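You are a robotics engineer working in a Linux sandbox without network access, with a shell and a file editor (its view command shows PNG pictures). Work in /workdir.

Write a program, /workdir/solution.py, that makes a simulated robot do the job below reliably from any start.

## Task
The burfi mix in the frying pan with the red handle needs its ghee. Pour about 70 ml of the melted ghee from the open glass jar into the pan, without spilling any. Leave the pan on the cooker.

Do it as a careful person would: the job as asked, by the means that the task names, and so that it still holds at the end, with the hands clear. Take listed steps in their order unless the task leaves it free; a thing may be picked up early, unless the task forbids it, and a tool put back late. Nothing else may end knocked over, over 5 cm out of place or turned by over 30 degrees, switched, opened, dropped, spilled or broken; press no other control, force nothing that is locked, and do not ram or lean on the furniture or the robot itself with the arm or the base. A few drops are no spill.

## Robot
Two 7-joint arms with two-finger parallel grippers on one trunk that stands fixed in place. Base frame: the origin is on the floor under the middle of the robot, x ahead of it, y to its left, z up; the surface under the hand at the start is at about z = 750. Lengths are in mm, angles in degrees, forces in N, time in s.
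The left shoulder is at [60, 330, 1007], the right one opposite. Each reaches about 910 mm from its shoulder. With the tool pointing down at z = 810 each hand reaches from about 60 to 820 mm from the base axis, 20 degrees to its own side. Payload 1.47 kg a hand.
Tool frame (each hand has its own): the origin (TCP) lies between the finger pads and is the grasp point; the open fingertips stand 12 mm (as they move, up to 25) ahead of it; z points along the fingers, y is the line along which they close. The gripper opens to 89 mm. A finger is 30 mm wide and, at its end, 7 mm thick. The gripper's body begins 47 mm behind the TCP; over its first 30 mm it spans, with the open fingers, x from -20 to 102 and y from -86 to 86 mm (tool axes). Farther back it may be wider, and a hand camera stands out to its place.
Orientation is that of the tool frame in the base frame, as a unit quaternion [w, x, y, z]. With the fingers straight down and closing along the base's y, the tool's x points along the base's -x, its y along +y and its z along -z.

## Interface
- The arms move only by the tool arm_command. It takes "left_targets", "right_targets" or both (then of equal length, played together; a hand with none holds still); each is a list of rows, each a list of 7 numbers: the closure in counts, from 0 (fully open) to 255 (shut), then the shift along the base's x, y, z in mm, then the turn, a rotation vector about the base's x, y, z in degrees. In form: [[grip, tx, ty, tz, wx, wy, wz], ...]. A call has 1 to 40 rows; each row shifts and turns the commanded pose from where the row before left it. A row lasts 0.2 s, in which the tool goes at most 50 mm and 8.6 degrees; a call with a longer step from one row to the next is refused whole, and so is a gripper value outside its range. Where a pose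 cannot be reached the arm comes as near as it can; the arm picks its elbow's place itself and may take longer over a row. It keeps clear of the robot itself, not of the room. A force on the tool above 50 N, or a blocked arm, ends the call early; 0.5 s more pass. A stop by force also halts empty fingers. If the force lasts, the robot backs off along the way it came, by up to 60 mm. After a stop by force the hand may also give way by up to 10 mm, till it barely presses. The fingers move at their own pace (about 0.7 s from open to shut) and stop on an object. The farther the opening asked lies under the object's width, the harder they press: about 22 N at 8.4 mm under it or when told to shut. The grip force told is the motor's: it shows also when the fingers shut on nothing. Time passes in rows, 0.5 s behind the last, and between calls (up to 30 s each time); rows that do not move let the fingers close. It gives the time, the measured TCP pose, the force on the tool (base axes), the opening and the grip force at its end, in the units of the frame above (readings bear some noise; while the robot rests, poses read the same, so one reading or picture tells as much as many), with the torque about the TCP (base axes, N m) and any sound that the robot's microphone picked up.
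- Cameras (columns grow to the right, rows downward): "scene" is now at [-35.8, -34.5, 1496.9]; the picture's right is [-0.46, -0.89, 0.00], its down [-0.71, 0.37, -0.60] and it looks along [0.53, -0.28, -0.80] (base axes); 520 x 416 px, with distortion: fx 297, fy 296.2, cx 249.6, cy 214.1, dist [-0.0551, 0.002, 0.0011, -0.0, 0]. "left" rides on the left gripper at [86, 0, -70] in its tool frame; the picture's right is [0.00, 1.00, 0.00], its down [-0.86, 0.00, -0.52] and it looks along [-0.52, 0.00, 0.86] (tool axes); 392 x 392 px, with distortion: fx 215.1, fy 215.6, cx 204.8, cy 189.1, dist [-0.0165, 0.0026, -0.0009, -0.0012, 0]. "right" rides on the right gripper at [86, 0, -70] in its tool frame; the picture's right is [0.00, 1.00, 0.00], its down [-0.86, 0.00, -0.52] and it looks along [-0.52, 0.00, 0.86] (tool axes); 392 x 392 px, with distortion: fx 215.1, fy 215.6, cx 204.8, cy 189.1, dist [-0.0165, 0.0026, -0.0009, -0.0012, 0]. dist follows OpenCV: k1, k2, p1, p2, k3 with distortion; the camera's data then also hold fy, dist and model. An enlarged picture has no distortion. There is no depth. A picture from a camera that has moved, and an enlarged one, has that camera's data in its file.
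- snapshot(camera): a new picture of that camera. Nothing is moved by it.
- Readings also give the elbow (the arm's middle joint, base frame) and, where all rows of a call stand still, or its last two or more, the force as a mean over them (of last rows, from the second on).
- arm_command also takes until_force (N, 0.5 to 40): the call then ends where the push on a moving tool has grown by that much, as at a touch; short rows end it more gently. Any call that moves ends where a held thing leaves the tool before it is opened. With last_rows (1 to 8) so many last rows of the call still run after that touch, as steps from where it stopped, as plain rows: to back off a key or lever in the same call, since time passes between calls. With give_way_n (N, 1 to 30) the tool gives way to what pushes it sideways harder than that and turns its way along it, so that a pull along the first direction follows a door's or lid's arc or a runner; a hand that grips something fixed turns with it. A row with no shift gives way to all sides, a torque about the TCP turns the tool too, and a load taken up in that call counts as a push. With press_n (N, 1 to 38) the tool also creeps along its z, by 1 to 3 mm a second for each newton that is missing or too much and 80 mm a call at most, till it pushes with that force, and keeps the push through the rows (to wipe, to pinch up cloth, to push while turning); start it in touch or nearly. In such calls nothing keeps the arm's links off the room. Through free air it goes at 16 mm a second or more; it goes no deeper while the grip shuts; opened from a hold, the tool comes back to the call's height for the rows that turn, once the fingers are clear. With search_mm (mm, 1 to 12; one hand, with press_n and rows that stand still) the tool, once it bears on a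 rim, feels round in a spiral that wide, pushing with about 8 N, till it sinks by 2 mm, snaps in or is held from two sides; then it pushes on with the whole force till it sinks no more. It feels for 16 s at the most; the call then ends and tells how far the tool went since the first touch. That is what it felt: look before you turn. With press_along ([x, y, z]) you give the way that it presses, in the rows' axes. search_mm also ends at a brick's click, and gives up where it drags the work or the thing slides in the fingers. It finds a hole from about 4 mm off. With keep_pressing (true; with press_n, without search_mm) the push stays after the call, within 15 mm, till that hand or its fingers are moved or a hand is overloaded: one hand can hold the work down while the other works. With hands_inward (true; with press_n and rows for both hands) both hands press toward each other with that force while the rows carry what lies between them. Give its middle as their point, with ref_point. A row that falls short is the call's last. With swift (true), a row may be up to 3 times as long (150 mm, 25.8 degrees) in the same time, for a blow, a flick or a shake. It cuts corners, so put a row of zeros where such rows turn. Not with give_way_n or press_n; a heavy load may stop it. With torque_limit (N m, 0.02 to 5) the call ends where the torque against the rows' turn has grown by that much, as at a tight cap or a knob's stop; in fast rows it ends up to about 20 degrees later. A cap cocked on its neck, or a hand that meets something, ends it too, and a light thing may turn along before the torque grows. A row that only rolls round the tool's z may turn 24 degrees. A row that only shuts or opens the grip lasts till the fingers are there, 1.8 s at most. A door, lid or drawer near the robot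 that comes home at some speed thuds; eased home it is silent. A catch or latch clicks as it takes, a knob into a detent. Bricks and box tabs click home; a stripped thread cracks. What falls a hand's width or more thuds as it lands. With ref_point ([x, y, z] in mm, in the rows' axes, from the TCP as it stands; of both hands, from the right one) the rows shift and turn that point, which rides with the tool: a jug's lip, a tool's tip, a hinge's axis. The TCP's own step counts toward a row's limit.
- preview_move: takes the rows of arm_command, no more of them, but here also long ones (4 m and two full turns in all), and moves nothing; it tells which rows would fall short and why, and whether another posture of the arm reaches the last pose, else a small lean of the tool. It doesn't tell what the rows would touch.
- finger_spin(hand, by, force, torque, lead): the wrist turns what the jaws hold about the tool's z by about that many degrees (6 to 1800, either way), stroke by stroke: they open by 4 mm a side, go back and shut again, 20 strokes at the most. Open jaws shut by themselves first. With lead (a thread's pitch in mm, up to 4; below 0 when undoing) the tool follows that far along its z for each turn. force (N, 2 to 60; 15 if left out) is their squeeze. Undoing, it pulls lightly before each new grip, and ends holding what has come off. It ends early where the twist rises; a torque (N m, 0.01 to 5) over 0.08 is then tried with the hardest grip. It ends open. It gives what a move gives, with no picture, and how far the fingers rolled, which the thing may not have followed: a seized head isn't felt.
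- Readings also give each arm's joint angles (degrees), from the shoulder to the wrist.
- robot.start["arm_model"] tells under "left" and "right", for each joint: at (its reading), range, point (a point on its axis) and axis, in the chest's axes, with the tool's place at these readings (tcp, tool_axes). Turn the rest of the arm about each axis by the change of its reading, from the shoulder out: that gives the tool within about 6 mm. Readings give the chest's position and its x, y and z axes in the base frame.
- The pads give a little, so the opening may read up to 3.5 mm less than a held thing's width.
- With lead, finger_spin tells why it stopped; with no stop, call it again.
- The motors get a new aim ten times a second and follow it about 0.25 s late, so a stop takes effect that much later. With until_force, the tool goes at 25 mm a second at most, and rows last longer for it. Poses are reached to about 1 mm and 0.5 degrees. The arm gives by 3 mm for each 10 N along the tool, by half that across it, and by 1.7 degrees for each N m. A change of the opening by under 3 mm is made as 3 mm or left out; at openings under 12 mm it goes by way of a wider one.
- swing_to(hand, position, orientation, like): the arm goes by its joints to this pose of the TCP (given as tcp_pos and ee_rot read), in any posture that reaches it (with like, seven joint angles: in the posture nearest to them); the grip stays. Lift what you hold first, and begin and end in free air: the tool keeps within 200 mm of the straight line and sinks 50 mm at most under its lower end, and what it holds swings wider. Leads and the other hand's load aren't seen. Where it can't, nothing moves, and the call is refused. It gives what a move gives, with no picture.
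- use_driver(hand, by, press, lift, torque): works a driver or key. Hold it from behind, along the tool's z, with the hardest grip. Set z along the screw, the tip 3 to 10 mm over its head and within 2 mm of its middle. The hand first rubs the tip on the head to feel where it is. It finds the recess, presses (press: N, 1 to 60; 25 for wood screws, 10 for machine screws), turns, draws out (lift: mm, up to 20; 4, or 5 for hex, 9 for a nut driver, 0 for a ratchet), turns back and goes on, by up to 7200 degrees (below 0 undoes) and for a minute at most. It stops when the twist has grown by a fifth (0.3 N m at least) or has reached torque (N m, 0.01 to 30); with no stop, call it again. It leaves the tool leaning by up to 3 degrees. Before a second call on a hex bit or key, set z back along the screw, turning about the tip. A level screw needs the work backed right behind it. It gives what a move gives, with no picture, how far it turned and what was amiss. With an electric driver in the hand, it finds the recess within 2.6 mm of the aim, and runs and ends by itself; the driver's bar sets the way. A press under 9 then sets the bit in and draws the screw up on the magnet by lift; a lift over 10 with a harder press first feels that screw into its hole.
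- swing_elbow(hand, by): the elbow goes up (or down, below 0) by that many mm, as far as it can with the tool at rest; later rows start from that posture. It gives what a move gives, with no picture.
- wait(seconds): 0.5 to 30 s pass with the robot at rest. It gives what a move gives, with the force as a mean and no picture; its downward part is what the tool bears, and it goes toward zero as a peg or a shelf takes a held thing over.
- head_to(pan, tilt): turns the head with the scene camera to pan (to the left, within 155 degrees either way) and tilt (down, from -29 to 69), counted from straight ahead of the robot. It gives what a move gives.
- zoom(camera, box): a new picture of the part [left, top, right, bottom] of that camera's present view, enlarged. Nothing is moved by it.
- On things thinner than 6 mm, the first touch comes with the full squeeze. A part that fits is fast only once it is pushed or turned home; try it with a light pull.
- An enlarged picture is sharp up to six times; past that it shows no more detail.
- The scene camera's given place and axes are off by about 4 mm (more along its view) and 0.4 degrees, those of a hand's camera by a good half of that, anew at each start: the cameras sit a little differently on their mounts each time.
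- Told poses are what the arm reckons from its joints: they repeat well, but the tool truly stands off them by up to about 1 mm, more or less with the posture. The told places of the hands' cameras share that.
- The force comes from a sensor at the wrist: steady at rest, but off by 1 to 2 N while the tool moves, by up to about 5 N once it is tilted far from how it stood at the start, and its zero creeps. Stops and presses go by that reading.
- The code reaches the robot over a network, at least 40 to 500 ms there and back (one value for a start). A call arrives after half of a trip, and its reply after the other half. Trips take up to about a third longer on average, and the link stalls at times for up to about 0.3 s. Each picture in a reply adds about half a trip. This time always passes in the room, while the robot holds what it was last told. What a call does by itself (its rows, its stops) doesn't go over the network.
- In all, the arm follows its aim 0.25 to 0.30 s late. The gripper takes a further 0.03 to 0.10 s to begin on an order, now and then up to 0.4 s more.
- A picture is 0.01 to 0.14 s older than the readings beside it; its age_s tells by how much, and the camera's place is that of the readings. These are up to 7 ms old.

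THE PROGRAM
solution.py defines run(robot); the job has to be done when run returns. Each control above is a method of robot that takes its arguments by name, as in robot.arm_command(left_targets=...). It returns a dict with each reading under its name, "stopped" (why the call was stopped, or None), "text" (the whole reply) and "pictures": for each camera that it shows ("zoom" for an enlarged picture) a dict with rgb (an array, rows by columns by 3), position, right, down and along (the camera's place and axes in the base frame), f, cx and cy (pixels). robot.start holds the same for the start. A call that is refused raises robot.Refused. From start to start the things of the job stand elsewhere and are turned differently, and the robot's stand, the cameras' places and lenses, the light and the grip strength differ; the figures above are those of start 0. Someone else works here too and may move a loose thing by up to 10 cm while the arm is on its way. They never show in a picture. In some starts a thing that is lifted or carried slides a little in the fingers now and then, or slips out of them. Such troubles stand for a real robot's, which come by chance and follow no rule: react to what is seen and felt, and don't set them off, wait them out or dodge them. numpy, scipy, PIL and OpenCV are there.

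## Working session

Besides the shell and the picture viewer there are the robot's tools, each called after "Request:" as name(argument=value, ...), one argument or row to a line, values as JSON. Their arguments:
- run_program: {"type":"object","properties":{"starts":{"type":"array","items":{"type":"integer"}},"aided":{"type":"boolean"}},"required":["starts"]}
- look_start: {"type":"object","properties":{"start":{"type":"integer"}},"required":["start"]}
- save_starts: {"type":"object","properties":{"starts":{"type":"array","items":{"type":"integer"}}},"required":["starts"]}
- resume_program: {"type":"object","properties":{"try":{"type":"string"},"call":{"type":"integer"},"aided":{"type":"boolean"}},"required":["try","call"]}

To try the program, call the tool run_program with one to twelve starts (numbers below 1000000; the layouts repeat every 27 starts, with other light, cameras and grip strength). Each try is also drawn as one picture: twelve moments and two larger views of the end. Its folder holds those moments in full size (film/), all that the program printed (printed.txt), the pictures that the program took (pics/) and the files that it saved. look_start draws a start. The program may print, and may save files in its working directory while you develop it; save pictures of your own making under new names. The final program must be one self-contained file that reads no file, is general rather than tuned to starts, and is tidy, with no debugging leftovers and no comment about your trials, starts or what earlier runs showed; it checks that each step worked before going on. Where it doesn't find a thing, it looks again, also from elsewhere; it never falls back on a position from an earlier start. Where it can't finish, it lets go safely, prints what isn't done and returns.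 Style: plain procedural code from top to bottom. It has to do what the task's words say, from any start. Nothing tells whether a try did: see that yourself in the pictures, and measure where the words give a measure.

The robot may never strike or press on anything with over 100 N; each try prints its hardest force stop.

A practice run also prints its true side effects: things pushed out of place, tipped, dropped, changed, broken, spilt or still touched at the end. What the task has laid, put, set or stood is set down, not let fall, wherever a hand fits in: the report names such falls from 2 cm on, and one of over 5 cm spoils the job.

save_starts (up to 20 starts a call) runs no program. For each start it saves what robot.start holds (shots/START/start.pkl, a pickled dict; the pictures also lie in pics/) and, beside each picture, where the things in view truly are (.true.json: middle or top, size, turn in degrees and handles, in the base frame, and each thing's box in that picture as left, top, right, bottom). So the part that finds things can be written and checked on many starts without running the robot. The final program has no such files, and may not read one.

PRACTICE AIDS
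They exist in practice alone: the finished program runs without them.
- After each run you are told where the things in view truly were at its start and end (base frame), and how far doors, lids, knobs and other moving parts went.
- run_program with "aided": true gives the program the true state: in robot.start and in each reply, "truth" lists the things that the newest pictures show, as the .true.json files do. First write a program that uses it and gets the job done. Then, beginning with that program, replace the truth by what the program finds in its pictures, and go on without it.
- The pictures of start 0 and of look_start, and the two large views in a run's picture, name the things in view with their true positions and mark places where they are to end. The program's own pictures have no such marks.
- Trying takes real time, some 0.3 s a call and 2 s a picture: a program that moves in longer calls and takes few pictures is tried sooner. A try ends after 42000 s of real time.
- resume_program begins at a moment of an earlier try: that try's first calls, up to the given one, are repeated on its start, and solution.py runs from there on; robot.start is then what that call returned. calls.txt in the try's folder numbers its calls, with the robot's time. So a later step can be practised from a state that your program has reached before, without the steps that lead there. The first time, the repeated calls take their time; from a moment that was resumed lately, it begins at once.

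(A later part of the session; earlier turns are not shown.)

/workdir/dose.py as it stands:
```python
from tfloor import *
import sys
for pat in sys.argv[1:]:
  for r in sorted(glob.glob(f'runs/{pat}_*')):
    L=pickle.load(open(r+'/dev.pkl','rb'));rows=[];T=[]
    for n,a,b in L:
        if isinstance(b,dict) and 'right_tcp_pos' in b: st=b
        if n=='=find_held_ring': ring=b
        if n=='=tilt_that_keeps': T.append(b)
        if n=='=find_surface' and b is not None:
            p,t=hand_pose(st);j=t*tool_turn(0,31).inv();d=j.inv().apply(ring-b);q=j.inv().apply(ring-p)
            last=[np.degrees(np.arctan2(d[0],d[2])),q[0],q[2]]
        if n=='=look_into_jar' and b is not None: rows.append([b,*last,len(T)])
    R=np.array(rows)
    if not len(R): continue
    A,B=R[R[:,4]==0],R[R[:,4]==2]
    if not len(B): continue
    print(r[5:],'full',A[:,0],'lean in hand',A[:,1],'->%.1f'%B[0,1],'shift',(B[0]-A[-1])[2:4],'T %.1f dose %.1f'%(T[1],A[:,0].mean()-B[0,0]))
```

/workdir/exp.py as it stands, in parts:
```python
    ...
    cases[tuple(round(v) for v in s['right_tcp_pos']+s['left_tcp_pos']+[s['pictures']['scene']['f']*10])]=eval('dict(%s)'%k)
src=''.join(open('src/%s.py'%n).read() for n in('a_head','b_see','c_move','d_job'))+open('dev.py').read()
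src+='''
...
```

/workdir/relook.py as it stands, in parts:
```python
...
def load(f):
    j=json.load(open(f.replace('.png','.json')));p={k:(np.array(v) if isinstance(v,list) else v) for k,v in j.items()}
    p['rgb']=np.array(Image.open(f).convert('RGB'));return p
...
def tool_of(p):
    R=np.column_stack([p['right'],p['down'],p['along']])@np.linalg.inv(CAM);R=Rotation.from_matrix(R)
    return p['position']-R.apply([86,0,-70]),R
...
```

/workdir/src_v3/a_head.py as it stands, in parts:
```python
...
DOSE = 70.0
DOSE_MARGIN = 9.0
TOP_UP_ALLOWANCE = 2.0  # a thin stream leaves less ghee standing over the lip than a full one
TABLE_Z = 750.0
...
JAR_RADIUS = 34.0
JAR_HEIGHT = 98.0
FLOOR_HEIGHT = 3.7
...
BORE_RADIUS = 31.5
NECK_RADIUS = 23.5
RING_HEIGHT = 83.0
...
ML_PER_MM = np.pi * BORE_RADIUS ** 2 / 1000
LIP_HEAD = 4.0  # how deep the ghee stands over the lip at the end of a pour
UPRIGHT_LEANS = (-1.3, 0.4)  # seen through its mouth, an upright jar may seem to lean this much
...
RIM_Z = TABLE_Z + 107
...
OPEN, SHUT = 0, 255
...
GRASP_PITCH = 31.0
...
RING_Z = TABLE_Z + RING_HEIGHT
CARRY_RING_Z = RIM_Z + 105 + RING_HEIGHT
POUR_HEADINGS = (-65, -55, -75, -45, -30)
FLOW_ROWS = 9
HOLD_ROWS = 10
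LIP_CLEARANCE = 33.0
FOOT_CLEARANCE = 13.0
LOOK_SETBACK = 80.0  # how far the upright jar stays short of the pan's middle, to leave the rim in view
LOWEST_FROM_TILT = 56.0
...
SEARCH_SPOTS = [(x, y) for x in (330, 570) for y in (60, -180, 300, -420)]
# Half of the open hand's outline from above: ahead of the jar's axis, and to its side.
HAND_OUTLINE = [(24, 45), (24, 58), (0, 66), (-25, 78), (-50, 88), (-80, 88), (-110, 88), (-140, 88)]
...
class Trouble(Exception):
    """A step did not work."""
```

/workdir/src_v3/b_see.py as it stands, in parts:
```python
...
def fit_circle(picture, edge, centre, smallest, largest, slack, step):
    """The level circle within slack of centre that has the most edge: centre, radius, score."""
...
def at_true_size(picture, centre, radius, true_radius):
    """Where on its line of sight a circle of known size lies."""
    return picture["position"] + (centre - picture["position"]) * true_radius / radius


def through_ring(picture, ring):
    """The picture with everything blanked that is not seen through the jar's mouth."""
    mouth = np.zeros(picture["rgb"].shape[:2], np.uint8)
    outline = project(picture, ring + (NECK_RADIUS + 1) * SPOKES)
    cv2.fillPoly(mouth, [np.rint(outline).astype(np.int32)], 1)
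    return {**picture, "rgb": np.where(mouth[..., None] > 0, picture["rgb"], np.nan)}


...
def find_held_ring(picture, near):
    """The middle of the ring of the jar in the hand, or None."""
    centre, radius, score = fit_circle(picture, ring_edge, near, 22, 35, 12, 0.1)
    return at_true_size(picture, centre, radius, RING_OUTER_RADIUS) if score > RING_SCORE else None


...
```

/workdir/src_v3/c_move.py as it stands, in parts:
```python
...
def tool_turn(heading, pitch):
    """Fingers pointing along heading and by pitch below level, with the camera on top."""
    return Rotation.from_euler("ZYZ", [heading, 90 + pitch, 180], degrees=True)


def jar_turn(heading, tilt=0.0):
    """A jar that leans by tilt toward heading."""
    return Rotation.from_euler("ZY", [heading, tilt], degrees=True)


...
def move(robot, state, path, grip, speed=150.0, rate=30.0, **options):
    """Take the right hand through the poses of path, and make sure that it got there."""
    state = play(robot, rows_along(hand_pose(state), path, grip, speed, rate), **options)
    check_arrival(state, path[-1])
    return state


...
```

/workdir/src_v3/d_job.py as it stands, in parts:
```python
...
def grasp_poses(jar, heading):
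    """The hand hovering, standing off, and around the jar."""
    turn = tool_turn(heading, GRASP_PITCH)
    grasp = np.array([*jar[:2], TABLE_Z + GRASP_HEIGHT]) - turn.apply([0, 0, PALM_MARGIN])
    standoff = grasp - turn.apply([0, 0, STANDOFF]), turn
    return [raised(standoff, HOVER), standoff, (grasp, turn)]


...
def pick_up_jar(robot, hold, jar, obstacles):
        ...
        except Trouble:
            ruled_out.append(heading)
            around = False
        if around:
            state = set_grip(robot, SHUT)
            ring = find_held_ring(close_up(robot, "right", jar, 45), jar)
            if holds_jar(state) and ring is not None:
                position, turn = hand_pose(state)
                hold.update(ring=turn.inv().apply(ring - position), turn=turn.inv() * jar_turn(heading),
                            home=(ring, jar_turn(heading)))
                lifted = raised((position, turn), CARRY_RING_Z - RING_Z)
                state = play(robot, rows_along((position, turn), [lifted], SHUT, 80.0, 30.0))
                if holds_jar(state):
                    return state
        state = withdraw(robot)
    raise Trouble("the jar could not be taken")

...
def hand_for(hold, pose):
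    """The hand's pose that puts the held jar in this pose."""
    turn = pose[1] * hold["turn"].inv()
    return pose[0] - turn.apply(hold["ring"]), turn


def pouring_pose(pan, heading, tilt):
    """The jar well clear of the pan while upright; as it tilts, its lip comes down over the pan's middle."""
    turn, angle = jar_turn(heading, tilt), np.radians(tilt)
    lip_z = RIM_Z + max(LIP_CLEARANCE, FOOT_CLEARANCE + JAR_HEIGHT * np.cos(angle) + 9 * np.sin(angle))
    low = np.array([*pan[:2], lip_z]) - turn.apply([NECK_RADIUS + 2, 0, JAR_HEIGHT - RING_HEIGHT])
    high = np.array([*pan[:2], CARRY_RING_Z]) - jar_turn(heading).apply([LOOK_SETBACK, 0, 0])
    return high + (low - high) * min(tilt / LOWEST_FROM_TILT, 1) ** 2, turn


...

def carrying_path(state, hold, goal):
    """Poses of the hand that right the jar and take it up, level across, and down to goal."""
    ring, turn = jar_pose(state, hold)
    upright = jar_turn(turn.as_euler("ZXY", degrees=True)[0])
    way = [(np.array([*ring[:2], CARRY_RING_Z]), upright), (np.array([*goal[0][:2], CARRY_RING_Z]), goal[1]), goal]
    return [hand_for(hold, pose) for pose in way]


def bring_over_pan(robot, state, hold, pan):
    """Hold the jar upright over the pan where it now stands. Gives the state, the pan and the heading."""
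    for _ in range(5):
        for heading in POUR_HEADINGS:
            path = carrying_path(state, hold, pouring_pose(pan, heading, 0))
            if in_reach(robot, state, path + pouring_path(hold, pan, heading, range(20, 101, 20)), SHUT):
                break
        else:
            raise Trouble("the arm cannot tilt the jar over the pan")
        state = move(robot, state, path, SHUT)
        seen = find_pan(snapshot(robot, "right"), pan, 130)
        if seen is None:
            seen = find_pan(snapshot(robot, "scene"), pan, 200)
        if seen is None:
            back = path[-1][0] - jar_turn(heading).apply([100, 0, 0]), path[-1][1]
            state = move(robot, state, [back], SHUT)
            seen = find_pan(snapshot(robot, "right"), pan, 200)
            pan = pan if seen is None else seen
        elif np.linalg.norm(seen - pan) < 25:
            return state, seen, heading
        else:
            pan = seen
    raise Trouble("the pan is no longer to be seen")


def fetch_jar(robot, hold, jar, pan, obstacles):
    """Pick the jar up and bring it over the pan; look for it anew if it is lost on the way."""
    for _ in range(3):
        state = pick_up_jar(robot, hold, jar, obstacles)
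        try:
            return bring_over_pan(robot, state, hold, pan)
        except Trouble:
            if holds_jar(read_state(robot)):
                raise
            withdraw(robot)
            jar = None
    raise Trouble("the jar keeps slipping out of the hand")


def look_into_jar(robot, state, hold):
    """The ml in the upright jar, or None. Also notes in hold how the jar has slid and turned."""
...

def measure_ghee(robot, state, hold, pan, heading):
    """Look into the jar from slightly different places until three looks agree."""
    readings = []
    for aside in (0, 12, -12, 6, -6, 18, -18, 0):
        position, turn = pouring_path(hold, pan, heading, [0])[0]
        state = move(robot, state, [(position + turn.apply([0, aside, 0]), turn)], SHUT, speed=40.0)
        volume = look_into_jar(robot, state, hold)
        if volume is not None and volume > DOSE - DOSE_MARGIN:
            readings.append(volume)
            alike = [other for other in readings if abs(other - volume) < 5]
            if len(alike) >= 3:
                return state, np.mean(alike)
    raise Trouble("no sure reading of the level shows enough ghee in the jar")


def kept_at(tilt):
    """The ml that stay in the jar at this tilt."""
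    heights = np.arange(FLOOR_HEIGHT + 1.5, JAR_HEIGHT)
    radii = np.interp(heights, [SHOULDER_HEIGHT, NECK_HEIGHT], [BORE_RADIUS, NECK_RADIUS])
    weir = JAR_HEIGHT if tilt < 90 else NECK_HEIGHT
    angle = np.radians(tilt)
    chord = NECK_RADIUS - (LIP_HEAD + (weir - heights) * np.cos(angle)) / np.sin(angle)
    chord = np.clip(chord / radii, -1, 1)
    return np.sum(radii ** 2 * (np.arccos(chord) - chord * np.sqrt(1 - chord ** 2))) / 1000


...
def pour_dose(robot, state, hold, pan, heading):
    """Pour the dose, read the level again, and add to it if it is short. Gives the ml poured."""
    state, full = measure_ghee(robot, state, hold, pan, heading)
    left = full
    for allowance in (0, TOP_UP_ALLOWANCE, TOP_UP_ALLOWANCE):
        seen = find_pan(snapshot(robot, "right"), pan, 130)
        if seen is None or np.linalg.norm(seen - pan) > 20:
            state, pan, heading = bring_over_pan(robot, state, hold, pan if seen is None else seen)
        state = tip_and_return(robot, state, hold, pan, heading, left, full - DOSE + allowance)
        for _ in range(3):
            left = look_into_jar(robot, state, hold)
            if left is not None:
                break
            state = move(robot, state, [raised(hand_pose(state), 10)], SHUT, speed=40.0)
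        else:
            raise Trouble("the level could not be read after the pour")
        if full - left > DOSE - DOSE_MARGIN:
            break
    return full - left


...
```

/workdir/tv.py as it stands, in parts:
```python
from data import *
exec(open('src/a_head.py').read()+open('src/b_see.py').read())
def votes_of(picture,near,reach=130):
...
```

```bash
cd /workdir && python3 - <<'E'
import re
def sub(f,a,b):
    s=open(f).read();assert s.count(a)==1,(f,a,s.count(a));open(f,'w').write(s.replace(a,b))
A,D='src/a_head.py','src/d_job.py'
sub(A,'POUR_HEADINGS = (-65, -55, -75, -45, -30)\n','POUR_HEADINGS = (-35, -20, -50, -5, -65)\nPOUR_SIDE = 78.0  # the jar tips this far to the left of the hand\'s heading, so that it lies on a jaw\n')
sub(A,'LIP_CLEARANCE = 33.0\n','')
sub(A,'LIP_HEAD = 4.0','LIP_HEAD = 4.3')
sub(A,'TOP_UP_ALLOWANCE = 2.0','TOP_UP_ALLOWANCE = 3.0')
sub(A,'# Half of the open','KNUCKLES = [(-20, -86, -47), (-20, 86, -47)]  # the corners of the hand that hang lowest in a pour\n# Half of the open')
s=open(D).read()
a=s.index('def pouring_pose');b=s.index('def carrying_path')
s=s[:a]+'''def pouring_pose(hold, pan, heading, tilt):
    """The jar well clear of the pan while upright; as it tilts, its lip comes down over the pan's middle."""
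    leaning = jar_turn(heading + POUR_SIDE, tilt)
    turn = leaning * jar_turn(-POUR_SIDE)
    lip = leaning.apply([NECK_RADIUS + 2, 0, JAR_HEIGHT - RING_HEIGHT])
    foot_z = leaning.apply([JAR_RADIUS, 0, -RING_HEIGHT])[2]
    position, hand = hand_for(hold, (np.zeros(3), turn))
    knuckle_z = (position + hand.apply(KNUCKLES))[:, 2].min()
    low = np.array([*(pan - lip)[:2], RIM_Z - min(foot_z - FOOT_CLEARANCE, knuckle_z)])
    high = np.array([*pan[:2], CARRY_RING_Z]) - jar_turn(heading).apply([LOOK_SETBACK, 0, 0])
    return high + (low - high) * min(tilt / LOWEST_FROM_TILT, 1) ** 2, turn


def pouring_path(hold, pan, heading, tilts):
    return [hand_for(hold, pouring_pose(hold, pan, heading, tilt)) for tilt in tilts]


'''+s[b:]
s=s.replace('pouring_pose(pan, heading, 0)','pouring_pose(hold, pan, heading, 0)')
s=s.replace('turn=turn.inv() * jar_turn(heading),','turn=tool_turn(0, GRASP_PITCH).inv(),')
a=s.index('def measure_ghee');b=s.index('def kept_at')
s=s[:a]+'''def measure_ghee(robot, state, hold, pan, heading, least):
    """Right the jar and look into it from slightly different places until three looks agree."""
    readings = []
    for aside in (0, 12, -12, 6, -6, 18, -18, 0):
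        position, turn = pouring_path(hold, pan, heading, [0])[0]
        state = move(robot, state, [(position + turn.apply([0, aside, 0]), turn)], SHUT, speed=40.0)
        volume = look_into_jar(robot, state, hold)
        if volume is not None and volume > least:
            readings.append(volume)
            alike = [other for other in readings if abs(other - volume) < 5]
            if len(alike) >= 3:
                return state, np.mean(alike)
    raise Trouble(f"no sure reading of the level shows over {least:.0f} ml in the jar")


'''+s[b:]
a=s.index('        for _ in range(3):\n            left = look');b=s.index('        if full - left > DOSE')
s=s[:a]+'        state, left = measure_ghee(robot, state, hold, pan, heading, 0)\n'+s[b:]
s=s.replace('state, full = measure_ghee(robot, state, hold, pan, heading)','state, full = measure_ghee(robot, state, hold, pan, heading, DOSE - DOSE_MARGIN)')
open(D,'w').write(s)
exec(''.join(open('src/%s.py'%n).read() for n in('a_head','b_see','c_move','d_job')))
np.set_printoptions(precision=0,suppress=True)
g=grasp_poses(np.array([300,0,RING_Z]),0)[-1];hold=dict(ring=g[1].inv().apply(np.array([300,0,RING_Z])-g[0]),turn=tool_turn(0,31).inv())
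print((g[1].inv()*jar_turn(0)*hold['turn'].inv()).magnitude())
pan=np.array([560,-190,RIM_Z])
for t in range(0,101,10):
    r,T=pouring_pose(hold,pan,-35,t);p,H=hand_for(hold,(r,T))
    print(t,'tcp',p-pan,'lip',r+T.apply(jar_turn(78).apply([25.5,0,15]))-pan,'kn',(p+H.apply(KNUCKLES)-pan).ravel(),'flange',p+H.apply([0,0,-150])-pan,'kept %.0f'%(kept_at(t) if t else 0))
E
python3 exp.py && cat showdev.py | head -30
```

```text
0.0
0 tcp [-69.  49. 161.] lip [-47.  63. 203.] kn [ -62.  148.  168. -160.    7.  168.] flange [-175.  122.  238.] kept 0
10 tcp [-71.  43. 159.] lip [-44.  63. 196.] kn [ -63.  143.  153. -160.    4.  182.] flange [-167.  126.  239.] kept 254
20 tcp [-71.  34. 152.] lip [-39.  57. 182.] kn [ -64.  132.  133. -155.   -2.  191.] flange [-155.  127.  234.] kept 247
30 tcp [-67.  20. 140.] lip [-31.  47. 164.] kn [ -63.  116.  110. -146.  -10.  194.] flange [-141.  123.  221.] kept 240
40 tcp [-59.   3. 122.] lip [-22.  32. 137.] kn [ -61.   94.   80. -131.  -20.  188.] flange [-124.  115.  198.] kept 227
50 tcp [-48. -17.  95.] lip [ -9.  13. 102.] kn [ -56.   68.   43. -110.  -32.  172.] flange [-103.  104.  165.] kept 206
60 tcp [-40. -31.  71.] lip [ 0.  0. 69.] kn [-54.  48.  11. -91. -36. 157.] flange [-86.  98. 133.] kept 173
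70 tcp [-39. -30.  67.] lip [ 0.  0. 56.] kn [-61.  41.   0. -79. -24. 158.] flange [-78. 105. 118.] kept 123
80 tcp [-37. -28.  71.] lip [ 0.  0. 53.] kn [-68.  35.   0. -65. -11. 166.] flange [-70. 113. 111.] kept 73
90 tcp [-34. -25.  74.] lip [ 0.  0. 47.] kn [-75.  29.   0. -50.   3. 168.] flange [-63. 119. 100.] kept 31
100 tcp [-30. -22.  74.] lip [ 0.  0. 40.] kn [-80.  23.   0. -35.  17. 166.] flange [-57. 125.  87.] kept 12
import pickle,sys,numpy as np
np.set_printoptions(precision=1,suppress=True,linewidth=200)
for run in sys.argv[2:]:
    L=pickle.load(open(run+'/dev.pkl','rb'));o=[]
    for n,a,b in L:
        if n[0]=='!' and (sys.argv[1]=='v' or n!='!move'): o.append(f'{n}@{a} {b[:90]}')
        elif n[0]=='=' and n not in('=move','=pick_up_jar','=bring_over_pan') and (sys.argv[1]=='v' or n in('=choose_heading','=look_into_jar','=tilt_that_keeps','=put_back')):
            o.append(f'{n[1:].replace("find_","").replace("look_into_jar","V").replace("tilt_that_keeps","T").replace("choose_heading","H")}{"@%.0f"%a if n!="=tilt_that_keeps" else ""} '+(str(round(b,1)) if isinstance(b,float) else str(b)))
        elif n=='arm_command' and b['stopped']: o.append(f"STOP@{b['clock']} z{b['right_tcp_pos'][2]} "+b['stopped'][35:45])
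    print(run,'; '.join(o))
```

Request:
run_program(
  starts=[2008,2002,2010,2000],
)

```text
start 2008: the program ran to its end; ended at 60 s after 49 calls; force stops 0; side effects: none; picture: runs/041_start2008/film.png
truly, at the start (base frame, mm): ghee jar middle [308.0, 76.0, 799.0], turned -68.0 degrees; frying pan middle [580.0, -122.0, 854.0], turned -100.0 degrees; heat key middle [365.0, -252.0, 811.0], slid to -0.0 (shut 0.0, open 0.0); power key middle [365.0, -275.0, 811.0], slid to -0.0 (shut 0.0, open 0.0); plus key middle [365.0, -48.0, 811.0], slid to -0.0 (shut 0.0, open 0.0); minus key middle [365.0, -25.0, 811.0], slid to -0.0 (shut 0.0, open 0.0); ghee jar lid middle [320.0, 210.0, 757.0], turned 90.0 degrees
truly, at the end (base frame, mm): ghee jar middle [313.0, 77.0, 799.0], turned -70.0 degrees; frying pan middle [580.0, -122.0, 854.0], turned -100.0 degrees; minus key middle [365.0, -25.0, 811.0], slid to -0.0 (shut 0.0, open 0.0); ghee jar lid middle [320.0, 210.0, 757.0], turned 90.0 degrees; plus key middle [365.0, -48.0, 811.0], slid to -0.0 (shut 0.0, open 0.0); mixer jar lid middle [328.0, 325.0, 769.0], turned 90.0 degrees; wooden paddle middle [432.0, 313.0, 755.0], turned 90.0 degrees; mixer grinder middle [384.0, 513.0, 816.0], turned -30.0 degrees; speed knob middle [334.0, 427.0, 800.0], turned to 0.0 degrees (shut 0.0, open 120.0); white plate middle [599.0, 155.0, 760.0], turned 90.0 degrees; heat key middle [365.0, -252.0, 811.0], slid to -0.0 (shut 0.0, open 0.0); burfi portion middle [517.0, 349.0, 771.0]; induction cooker middle [532.0, -150.0, 781.0], turned 90.0 degrees; power key middle [365.0, -275.0, 811.0], slid to -0.0 (shut 0.0, open 0.0)
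truly, parts that move: heat key slides from 0 (shut) to 0 (open) mm: -0 at the start, -0 to -0 on the way, -0 at the end; power key slides from 0 (shut) to 0 (open) mm: -0 at the start, -0 to -0 on the way, -0 at the end; plus key slides from 0 (shut) to 0 (open) mm: -0 at the start, -0 to -0 on the way, -0 at the end; minus key slides from 0 (shut) to 0 (open) mm: -0 at the start, -0 to -0 on the way, -0 at the end; speed knob turns from 0 (shut) to 120 (open) degrees: 0 at the start, 0 to 0 on the way, 0 at the end
Poured about 65 ml of ghee into the pan.

start 2002: the program ran to its end; ended at 65 s after 49 calls; force stops 0; side effects: none; picture: runs/041_start2002/film.png
truly, at the start (base frame, mm): ghee jar middle [333.0, 65.0, 799.0], turned -23.0 degrees; frying pan middle [573.0, -199.0, 854.0], turned -29.0 degrees; plus key middle [365.0, -98.0, 811.0], slid to -0.0 (shut 0.0, open 0.0); minus key middle [365.0, -75.0, 811.0], slid to -0.0 (shut 0.0, open 0.0); heat key middle [365.0, -302.0, 811.0], slid to -0.0 (shut 0.0, open 0.0); power key middle [365.0, -325.0, 811.0], slid to -0.0 (shut 0.0, open 0.0); ghee jar lid middle [320.0, 160.0, 757.0], turned 90.0 degrees; induction cooker middle [532.0, -200.0, 781.0], turned 90.0 degrees; wooden paddle middle [432.0, 263.0, 755.0], turned 90.0 degrees; mixer jar lid middle [328.0, 275.0, 769.0], turned 90.0 degrees; speed knob middle [334.0, 377.0, 800.0], turned to 0.0 degrees (shut 0.0, open 120.0)
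truly, at the end (base frame, mm): ghee jar middle [341.0, 66.0, 799.0], turned -25.0 degrees; frying pan middle [573.0, -199.0, 854.0], turned -29.0 degrees; ghee jar lid middle [320.0, 160.0, 757.0], turned 90.0 degrees; minus key middle [365.0, -75.0, 811.0], slid to -0.0 (shut 0.0, open 0.0); plus key middle [365.0, -98.0, 811.0], slid to -0.0 (shut 0.0, open 0.0); mixer jar lid middle [328.0, 275.0, 769.0], turned 90.0 degrees; wooden paddle middle [432.0, 263.0, 755.0], turned 90.0 degrees; speed knob middle [334.0, 377.0, 800.0], turned to 0.0 degrees (shut 0.0, open 120.0); white plate middle [599.0, 105.0, 760.0], turned 90.0 degrees; burfi portion middle [517.0, 299.0, 771.0]; mixer grinder middle [384.0, 463.0, 816.0], turned -30.0 degrees; induction cooker middle [532.0, -200.0, 781.0], turned 90.0 degrees; wooden board middle [575.0, 325.0, 756.0], turned 93.0 degrees; burfi portion middle [573.0, 358.0, 772.0]; burfi portion middle [628.0, 309.0, 771.0]
truly, parts that move: plus key slides from 0 (shut) to 0 (open) mm: -0 at the start, -0 to -0 on the way, -0 at the end; minus key slides from 0 (shut) to 0 (open) mm: -0 at the start, -0 to -0 on the way, -0 at the end; heat key slides from 0 (shut) to 0 (open) mm: -0 at the start, -0 to -0 on the way, -0 at the end; power key slides from 0 (shut) to 0 (open) mm: -0 at the start, -0 to -0 on the way, -0 at the end; speed knob turns from 0 (shut) to 120 (open) degrees: 0 at the start, 0 to 0 on the way, 0 at the end
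Poured about 67 ml of ghee into the pan.

start 2010: the program ran to its end; ended at 69 s after 55 calls; force stops 0; side effects: none; picture: runs/041_start2010/film.png
truly, at the start (base frame, mm): ghee jar middle [436.0, 84.0, 799.0], turned -95.0 degrees; frying pan middle [588.0, -164.0, 854.0], turned 43.0 degrees; heat key middle [414.0, -252.0, 811.0], slid to -0.0 (shut 0.0, open 0.0); power key middle [414.0, -275.0, 811.0], slid to -0.0 (shut 0.0, open 0.0); minus key middle [414.0, -25.0, 811.0], slid to -0.0 (shut 0.0, open 0.0); plus key middle [414.0, -48.0, 811.0], slid to -0.0 (shut 0.0, open 0.0); ghee jar lid middle [370.0, 210.0, 757.0], turned 90.0 degrees; mixer jar lid middle [378.0, 325.0, 769.0], turned 90.0 degrees; wooden paddle middle [482.0, 312.0, 755.0], turned 90.0 degrees
truly, at the end (base frame, mm): ghee jar middle [438.0, 84.0, 799.0], turned -103.0 degrees; frying pan middle [588.0, -164.0, 854.0], turned 43.0 degrees; ghee jar lid middle [370.0, 210.0, 757.0], turned 90.0 degrees; minus key middle [415.0, -25.0, 811.0], slid to -0.0 (shut 0.0, open 0.0); plus key middle [415.0, -48.0, 811.0], slid to -0.0 (shut 0.0, open 0.0); wooden paddle middle [482.0, 312.0, 755.0], turned 90.0 degrees; mixer jar lid middle [378.0, 325.0, 769.0], turned 90.0 degrees; white plate middle [649.0, 155.0, 760.0], turned 90.0 degrees; burfi portion middle [568.0, 349.0, 771.0]; speed knob middle [384.0, 427.0, 800.0], turned to 0.0 degrees (shut 0.0, open 120.0); mixer grinder middle [434.0, 513.0, 816.0], turned -30.0 degrees; wooden board middle [625.0, 375.0, 756.0], turned 93.0 degrees; induction cooker middle [582.0, -150.0, 781.0], turned 90.0 degrees; burfi portion middle [623.0, 407.0, 772.0]; burfi portion middle [678.0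, 358.0, 771.0]; heat key middle [415.0, -252.0, 811.0], slid to -0.0 (shut 0.0, open 0.0)
truly, parts that move: heat key slides from 0 (shut) to 0 (open) mm: -0 at the start, -0 to -0 on the way, -0 at the end; power key slides from 0 (shut) to 0 (open) mm: -0 at the start, -0 to -0 on the way, -0 at the end; minus key slides from 0 (shut) to 0 (open) mm: -0 at the start, -0 to -0 on the way, -0 at the end; plus key slides from 0 (shut) to 0 (open) mm: -0 at the start, -0 to -0 on the way, -0 at the end; speed knob turns from 0 (shut) to 120 (open) degrees: 0 at the start, 0 to 0 on the way, 0 at the end
Poured about 70 ml of ghee into the pan.

start 2000: the program ran to its end; ended at 60 s after 49 calls; force stops 0; side effects: none; picture: runs/041_start2000/film.png
truly, at the start (base frame, mm): ghee jar middle [310.0, 24.0, 799.0], turned -52.0 degrees; frying pan middle [593.0, -198.0, 854.0], turned -62.0 degrees; heat key middle [365.0, -302.0, 811.0], slid to -0.0 (shut 0.0, open 0.0); plus key middle [365.0, -98.0, 811.0], slid to -0.0 (shut 0.0, open 0.0); power key middle [365.0, -325.0, 811.0], slid to -0.0 (shut 0.0, open 0.0); minus key middle [365.0, -75.0, 811.0], slid to -0.0 (shut 0.0, open 0.0); ghee jar lid middle [320.0, 160.0, 757.0], turned 90.0 degrees; mixer jar lid middle [328.0, 275.0, 769.0], turned 90.0 degrees; wooden paddle middle [432.0, 262.0, 755.0], turned 90.0 degrees; speed knob middle [334.0, 377.0, 800.0], turned to 0.0 degrees (shut 0.0, open 120.0); induction cooker middle [532.0, -200.0, 781.0], turned 90.0 degrees; burfi portion middle [518.0, 299.0, 771.0]
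truly, at the end (base frame, mm): ghee jar middle [311.0, 26.0, 799.0], turned -52.0 degrees; frying pan middle [593.0, -198.0, 854.0], turned -62.0 degrees; minus key middle [365.0, -75.0, 811.0], slid to -0.0 (shut 0.0, open 0.0); plus key middle [365.0, -98.0, 811.0], slid to -0.0 (shut 0.0, open 0.0); ghee jar lid middle [320.0, 160.0, 757.0], turned 90.0 degrees; mixer jar lid middle [328.0, 275.0, 769.0], turned 90.0 degrees; wooden paddle middle [432.0, 262.0, 755.0], turned 90.0 degrees; mixer grinder middle [384.0, 463.0, 816.0], turned -30.0 degrees; speed knob middle [334.0, 377.0, 800.0], turned to 0.0 degrees (shut 0.0, open 120.0); induction cooker middle [532.0, -200.0, 781.0], turned 90.0 degrees; white plate middle [599.0, 105.0, 760.0], turned 90.0 degrees; burfi portion middle [518.0, 299.0, 771.0]
truly, parts that move: heat key slides from 0 (shut) to 0 (open) mm: -0 at the start, -0 to -0 on the way, -0 at the end; plus key slides from 0 (shut) to 0 (open) mm: -0 at the start, -0 to -0 on the way, -0 at the end; power key slides from 0 (shut) to 0 (open) mm: -0 at the start, -0 to -0 on the way, -0 at the end; minus key slides from 0 (shut) to 0 (open) mm: -0 at the start, -0 to -0 on the way, -0 at the end; speed knob turns from 0 (shut) to 120 (open) degrees: 0 at the start, 0 to 0 on the way, 0 at the end
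Poured about 68 ml of ghee into the pan.
```

```bash
cd /workdir; python3 showdev.py s runs/041_*; python3 dose.py 041; python3 slide.py 041_start2008 041_start2002 041_start2010 041_start2000 | cut -c1-1500
```

```text
runs/041_start2000 H@9 -10; V@29 116.4; V@31 116.0; V@32 116.5; T 71.3; T 86.0; V@44 48.3; V@45 46.1; V@47 50.4; STOP@54.4 z805.7  force on ; put_back@60 None
runs/041_start2002 H@9 -10; V@32 104.0; V@34 105.9; V@36 106.0; T 73.4; T 88.8; V@48 39.9; V@50 34.8; V@52 39.3; STOP@59.7 z830.5 force on t; put_back@65 None
runs/041_start2008 H@9 -25; V@30 118.5; V@31 117.2; V@33 118.5; T 70.9; T 85.6; V@44 52.8; V@46 52.5; V@48 53.4; STOP@55.0 z815.7  force on ; put_back@60 None
runs/041_start2010 H@9 -60; V@31 110.9; V@33 111.1; V@35 111.8; T 72.2; T 87.3; V@47 40.7; V@49 46.9; V@51 41.0; V@53 46.6; V@55 40.9; STOP@62.5 z808.3  force on ; put_back@68 None
041_start2000 full [116.4 116.  116.5] lean in hand [-1.1 -0.9 -1. ] ->0.0 shift [ 0.4 -0.1] T 86.0 dose 68.0
041_start2002 full [104.  105.9 106. ] lean in hand [-4.4 -4.8 -4.9] ->-10.6 shift [-2.  -7.5] T 88.8 dose 65.4
041_start2008 full [118.5 117.2 118.5] lean in hand [-1.2 -1.6 -1.3] ->-6.1 shift [ 3.4 -4.4] T 85.6 dose 65.3
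041_start2010 full [110.9 111.1 111.8] lean in hand [-0.3 -0.2 -0.2] ->-0.8 shift [ 0.3 -0.1] T 87.3 dose 70.6
041_start2008 jar[306.4  74.8]; jar[307.9  77.3]; jar[307.4  78.3]; jar[308.6  77.3]; 22s z806 o66.0 g20; RING fwd7.3 side-1.7 up23.3; 26s z1018 o65.3 g19; 28s z1021 o65.3 g19; 30s z1022 o65.3 g19; RING fwd6.9 side-1.5 up23.1; LEAN -1.1/0.1 d41.3; 31s z1022 o65.3 g19; RING fwd6.8 side-1.8 up22.8; LEAN -1.4/-0.0 d41.7; 33s z1022 o65.3 g19; RING fwd7.2 side-1.1 up23.1; LEAN -1.1/0.0 d41.3; 42s z1012 o65.7 g19; 43s z1021 o65.7 g19; 44s z1022 o65.7 g19; RING fwd10.6 side-1.4 up18.7; LEAN -6.1/-0.1 d62.0; 46s z1027 o65.7 g19; RING fwd9.7 side-0.9 up17.7; LEAN -1.8/-0.0 d62.4; 48s z1028 o65.7 g19; RING fwd9.6 side-1.4 up17.8; LEAN -1.4/-0.1 d62.1; 49s z1028 o65.7 g20; 52s z853 o65.7 g20; 55s z816 o65.7 g19; RING fwd11.7 side-2.0 up16.3; 57s z816 o65.7 g19; jar[313.2  77.7] 

041_start2002 jar[336.2  53.4]; jar[336.9  67.1]; jar[334.9  67.6]; jar[337.1  66.9]; 23s z807 o65.5 g21; RING fwd9.4 side-2.1 up20.8; 27s z1018 o65.2 g20; 30s z1024 o65.2 g21; 32s z1024 o65.2 g20; RING fwd7.8 side-2.9 up17.6; LEAN -4.6/0.0 d45.8; 34s z1027 o65.2 g20; RING fwd6.8 side-3.4 up17.4; LEAN -1.8/-0.3 d45.3; 36s z1029 o65.2 g20; RING fwd7.1 side-2.6 up17.2; LEAN -1.4/-0.2 d45.3; 46s z1017 o65.2 g20; 47s z1028 o65.5 g21; 48s z1028 o65.5 g20; RING fwd5.2 side-2.9 up9.8; LEAN -7.2/-0.4 d66.0; 50s z1036 o65.5 g20; RING fwd4.1 side-3.0 up9.7; LEAN -1.8/0.2 d68.1; 52s z1036 o65.5 g20; RING fwd3.8 side-2.4 up7.1; LEAN -3.1/-0.2 d66.6; 54s z1036 o65.5 g20; 57s z861 o65.5 g21; 60s z830 o65.5 g20; RING fwd3.6 side-2.4 up-1.0; 62s z831 o65.5 g21; jar[345.4  68.5] 

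041_start2010 jar[431.9  80.5]; jar[436.8  85.5]; jar[436.9  85.4]; jar[436.5  85.7]; 23s z806 o67.2 g22; RING fwd4.5 side-1.1 up27.2; 27s z1017 o66.7 g21; 30s z1018 o66.7 g21; 31s z1019 o66.7 g21; RING fwd4.6 side-1.0 up25.8; LEAN -0.5/-0.2 d43.7; 33s z1018 o66.7 g21; RING fwd4.6 side-1.9 up26.3; LEAN -0.5/0.2 d43.7; 35s z1020 o66.7 g21; RING fwd4.4 side-1.1 up25.4; LEAN -0.0/0.3 d43.4; 45s z1009 o65.9 g18; 46s z1019 o65.9 g18; 47s z1020 o65.9 g19; RING fwd4.7 side-1.4 up25.3; LEAN -0.8/0.1 d66.2; 49s z1020 o65.9 g18; RING fwd4.4 side-1.4 up25.2; LEAN -0.1/0.1 d64.3; 51s z1019 o65.9 g19; RING fwd4.5 side-1.3 up25.5; LEAN -1.3/0.1 d66.1; 53s z1020 o65.9 g18; RING fwd4.7 side-1.7 up25.3; LEAN -0.1/0.1 d64.4; 55s z1019 o65.9 g18; RING fwd4.0 side-0.9 up25.1; LEAN -0.9/0.1 d66.2; 57s z1019 o65.9 g19; 60s z849 o65.9 g19; 62s z808 o65.9 g19; RING fwd4.1 side-1.5 up25.5; 64s z808 o65.9 g19; jar[439.   85.7] 

041_start2000 jar[310.   22.7]; jar[312.9  26.8]; jar[312.6  26.5]; jar[312.4  26.4]; 21s z806 o66.0 g28; RING fwd5.2 side-2.8 up27.8; 25s z1017 o66.0 g28; 28s z1017 o66.0 g28; 29s z1017 o66.0 g28; RING fwd5.1 side-2.7 up27.9; LEAN -1.0/0.2 d42.0; 31s z1018 o66.0 g28; RING fwd5.1 side-3.4 up27.7; LEAN -0.9/-0.2 d42.1; 32s z1017 o66.0 g28; RING fwd4.4 side-3.0 up27.7; LEAN -0.8/-0.2 d41.9; 42s z1008 o66.0 g28; 43s z1017 o66.0 g27; 44s z1017 o66.0 g28; RING fwd4.8 side-3.2 up27.6; LEAN -0.1/-0.0 d63.8; 45s z1017 o66.0 g27; RING fwd5.2 side-3.0 up28.5; LEAN -0.3/0.1 d64.5; 47s z1017 o66.0 g28; RING fwd4.5 side-3.0 up27.3; LEAN 0.5/-0.0 d63.1; 48s z1017 o66.0 g28; 52s z846 o66.0 g27; 54s z806 o66.0 g27; RING fwd5.3 side-2.5 up28.2; 56s z806 o66.0 g27; jar[314.3  29.3] 
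```

View /workdir/runs/041_start2008/film.png

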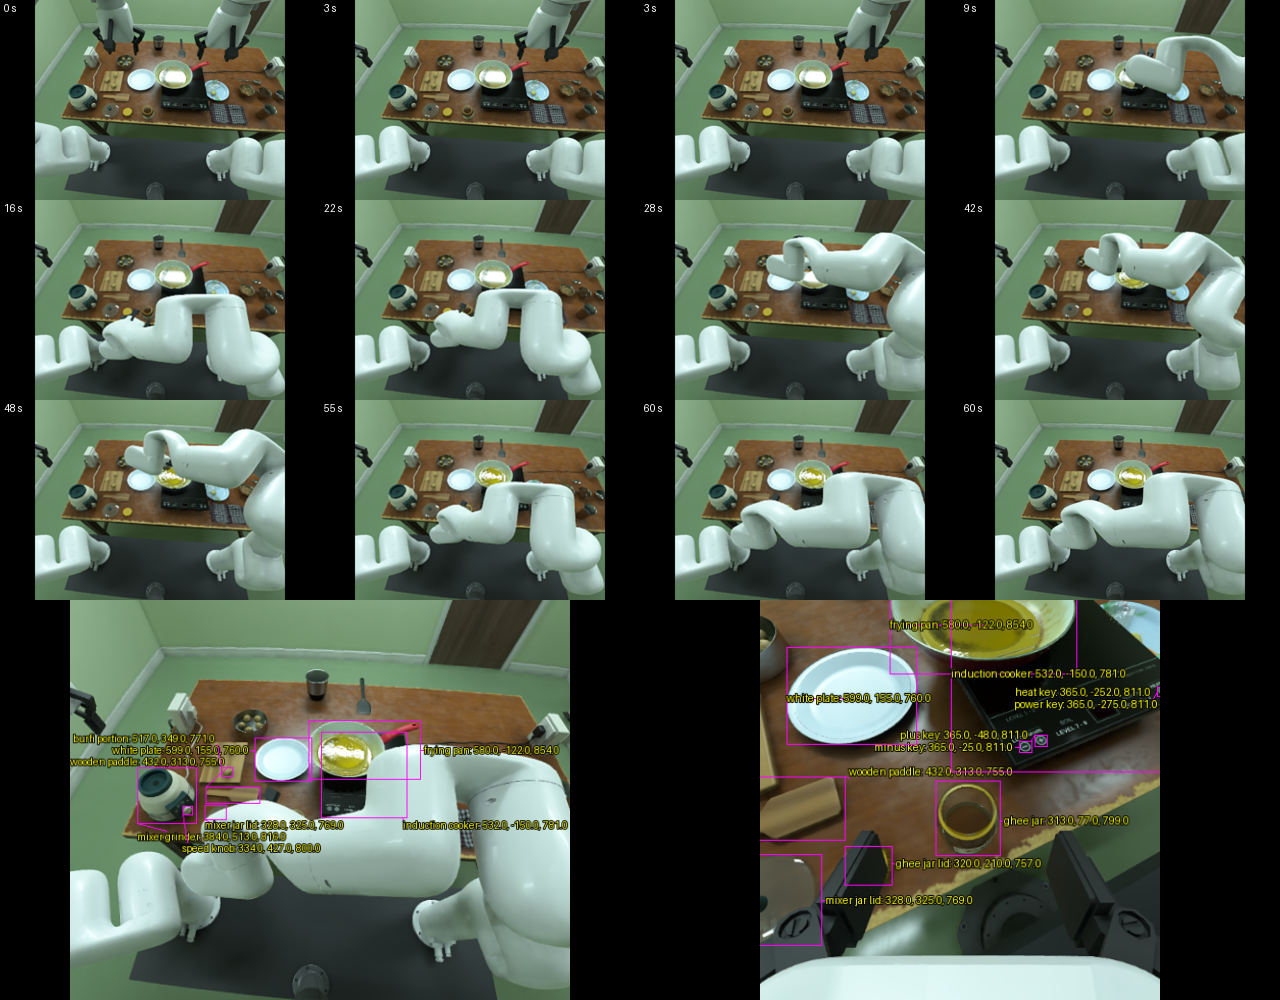

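```bash
cd /workdir && cat > twide.py <<'E'
from relook import *
import time
rows=[];ims=[]
for d in sorted(glob.glob('runs/040_*')+glob.glob('runs/041_*')):
    for f in sorted(glob.glob(d+'/pics/*zoom.png'))[1:]:
        n=int(f[-12:-9]);p=load(f)
        try:q=load(f'{d}/pics/{n-1:03d}_right.png')
        except: continue
        pos,R=tool_of(q)
        if pos[2]<950: continue
        z=R.apply([0,0,1]);head=np.degrees(np.arctan2(z[1],z[0]));J=jar_turn(head)
        h,w=p['rgb'].shape[:2];ray=p['along']+p['right']*(w/2-p['cx'])/p['f']+p['down']*(h/2-p['cy'])/p['f'];ray/=np.linalg.norm(ray)
        ring=find_held_ring(p,p['position']+ray*88)
        if ring is None: print(f,'no ring');continue
        out=[]
        for k in (0,11,-11):
            c,r,s=fit_circle(through_ring(p,ring),ghee_edge,ring+J.apply([k,0,-55]),26,41,7,0.1);su=at_true_size(p,c,r,BORE_RADIUS)
            fw,sd,up=J.inv().apply(ring-su);out.append((s,np.degrees(np.arctan2(fw,up)),(RING_HEIGHT-np.hypot(fw,up)-FLOOR_HEIGHT)*ML_PER_MM,sd))
        b=int(np.argmax([o[0] for o in out]))
        if abs(out[b][2]-out[0][2])>1.5 or abs(out[0][1])>4 or out[0][0]<0.35: print(d[5:],n,' | '.join('%.2f %.1f %.0f %.1f'%o for o in out))
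        rows.append([o[0] for o in out])
rows=np.array(rows);print(len(rows),np.percentile(rows[:,0],[0,5,25,50,100]))
E
time python3 twide.py
```

```text
040_start2002 55 0.66 -6.6 53 -0.1 | 0.66 -6.6 53 -0.2 | 0.11 7.0 157 -3.0
040_start2002 61 0.66 -7.5 51 0.0 | 0.66 -7.5 51 -0.0 | 0.10 3.5 -30 7.6
040_start2002 67 0.49 -5.2 45 0.0 | 0.49 -5.2 45 -0.0 | 0.14 2.5 -35 -1.7
040_start2006 26 0.32 -0.9 125 -0.2 | 0.31 -1.1 124 -0.2 | 0.20 0.8 57 -1.1
040_start2006 30 0.32 -0.8 125 0.1 | 0.33 -0.8 125 0.1 | 0.19 1.5 62 -0.2
040_start2006 33 0.32 -0.8 125 0.1 | 0.32 -0.8 125 0.2 | 0.20 1.5 62 -0.1
040_start2007 26 0.45 -0.4 109 -0.0 | 0.45 -0.8 107 -0.0 | 0.21 1.0 52 -0.5
040_start2008 39 0.67 -8.3 99 -0.0 | 0.66 -8.3 98 0.0 | 0.12 -2.6 -36 -4.3
040_start2008 45 0.29 -9.1 75 -0.5 | 0.50 -13.8 109 0.0 | 0.16 2.8 -23 -4.4
040_start2008 51 0.19 -7.5 52 0.4 | 0.36 -19.9 125 2.6 | 0.18 5.9 10 -3.4
040_start2008 54 0.36 -9.7 85 -0.3 | 0.44 -11.9 97 -0.1 | 0.25 1.7 76 -1.7
040_start2010 43 0.68 -5.6 110 0.1 | 0.68 -5.4 110 0.1 | 0.12 -0.6 -27 0.8
040_start2010 68 0.73 -5.5 53 0.0 | 0.73 -5.5 53 0.1 | 0.13 4.2 -12 7.5
040_start2011 33 0.41 -1.9 123 -0.1 | 0.42 -2.3 121 -0.3 | 0.15 13.8 173 -1.3
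040_start2011 40 0.68 -4.7 58 -0.5 | 0.68 -4.7 59 -0.5 | 0.20 -1.6 -30 -3.6
041_start2002 26 0.47 -4.6 104 0.1 | 0.47 -4.8 103 0.1 | 0.13 8.9 161 1.9
041_start2002 40 0.71 -7.2 40 -0.4 | 0.71 -7.1 40 -0.4 | 0.10 -1.5 -19 1.9
041_start2008 39 0.41 -6.2 52 -0.1 | 0.40 -6.1 53 -0.2 | 0.13 4.7 113 0.3
81 [0.18858775 0.32075411 0.38102549 0.41294849 0.73903525]
real	0m8.430s
user	0m15.474s
sys	0m0.475s
```

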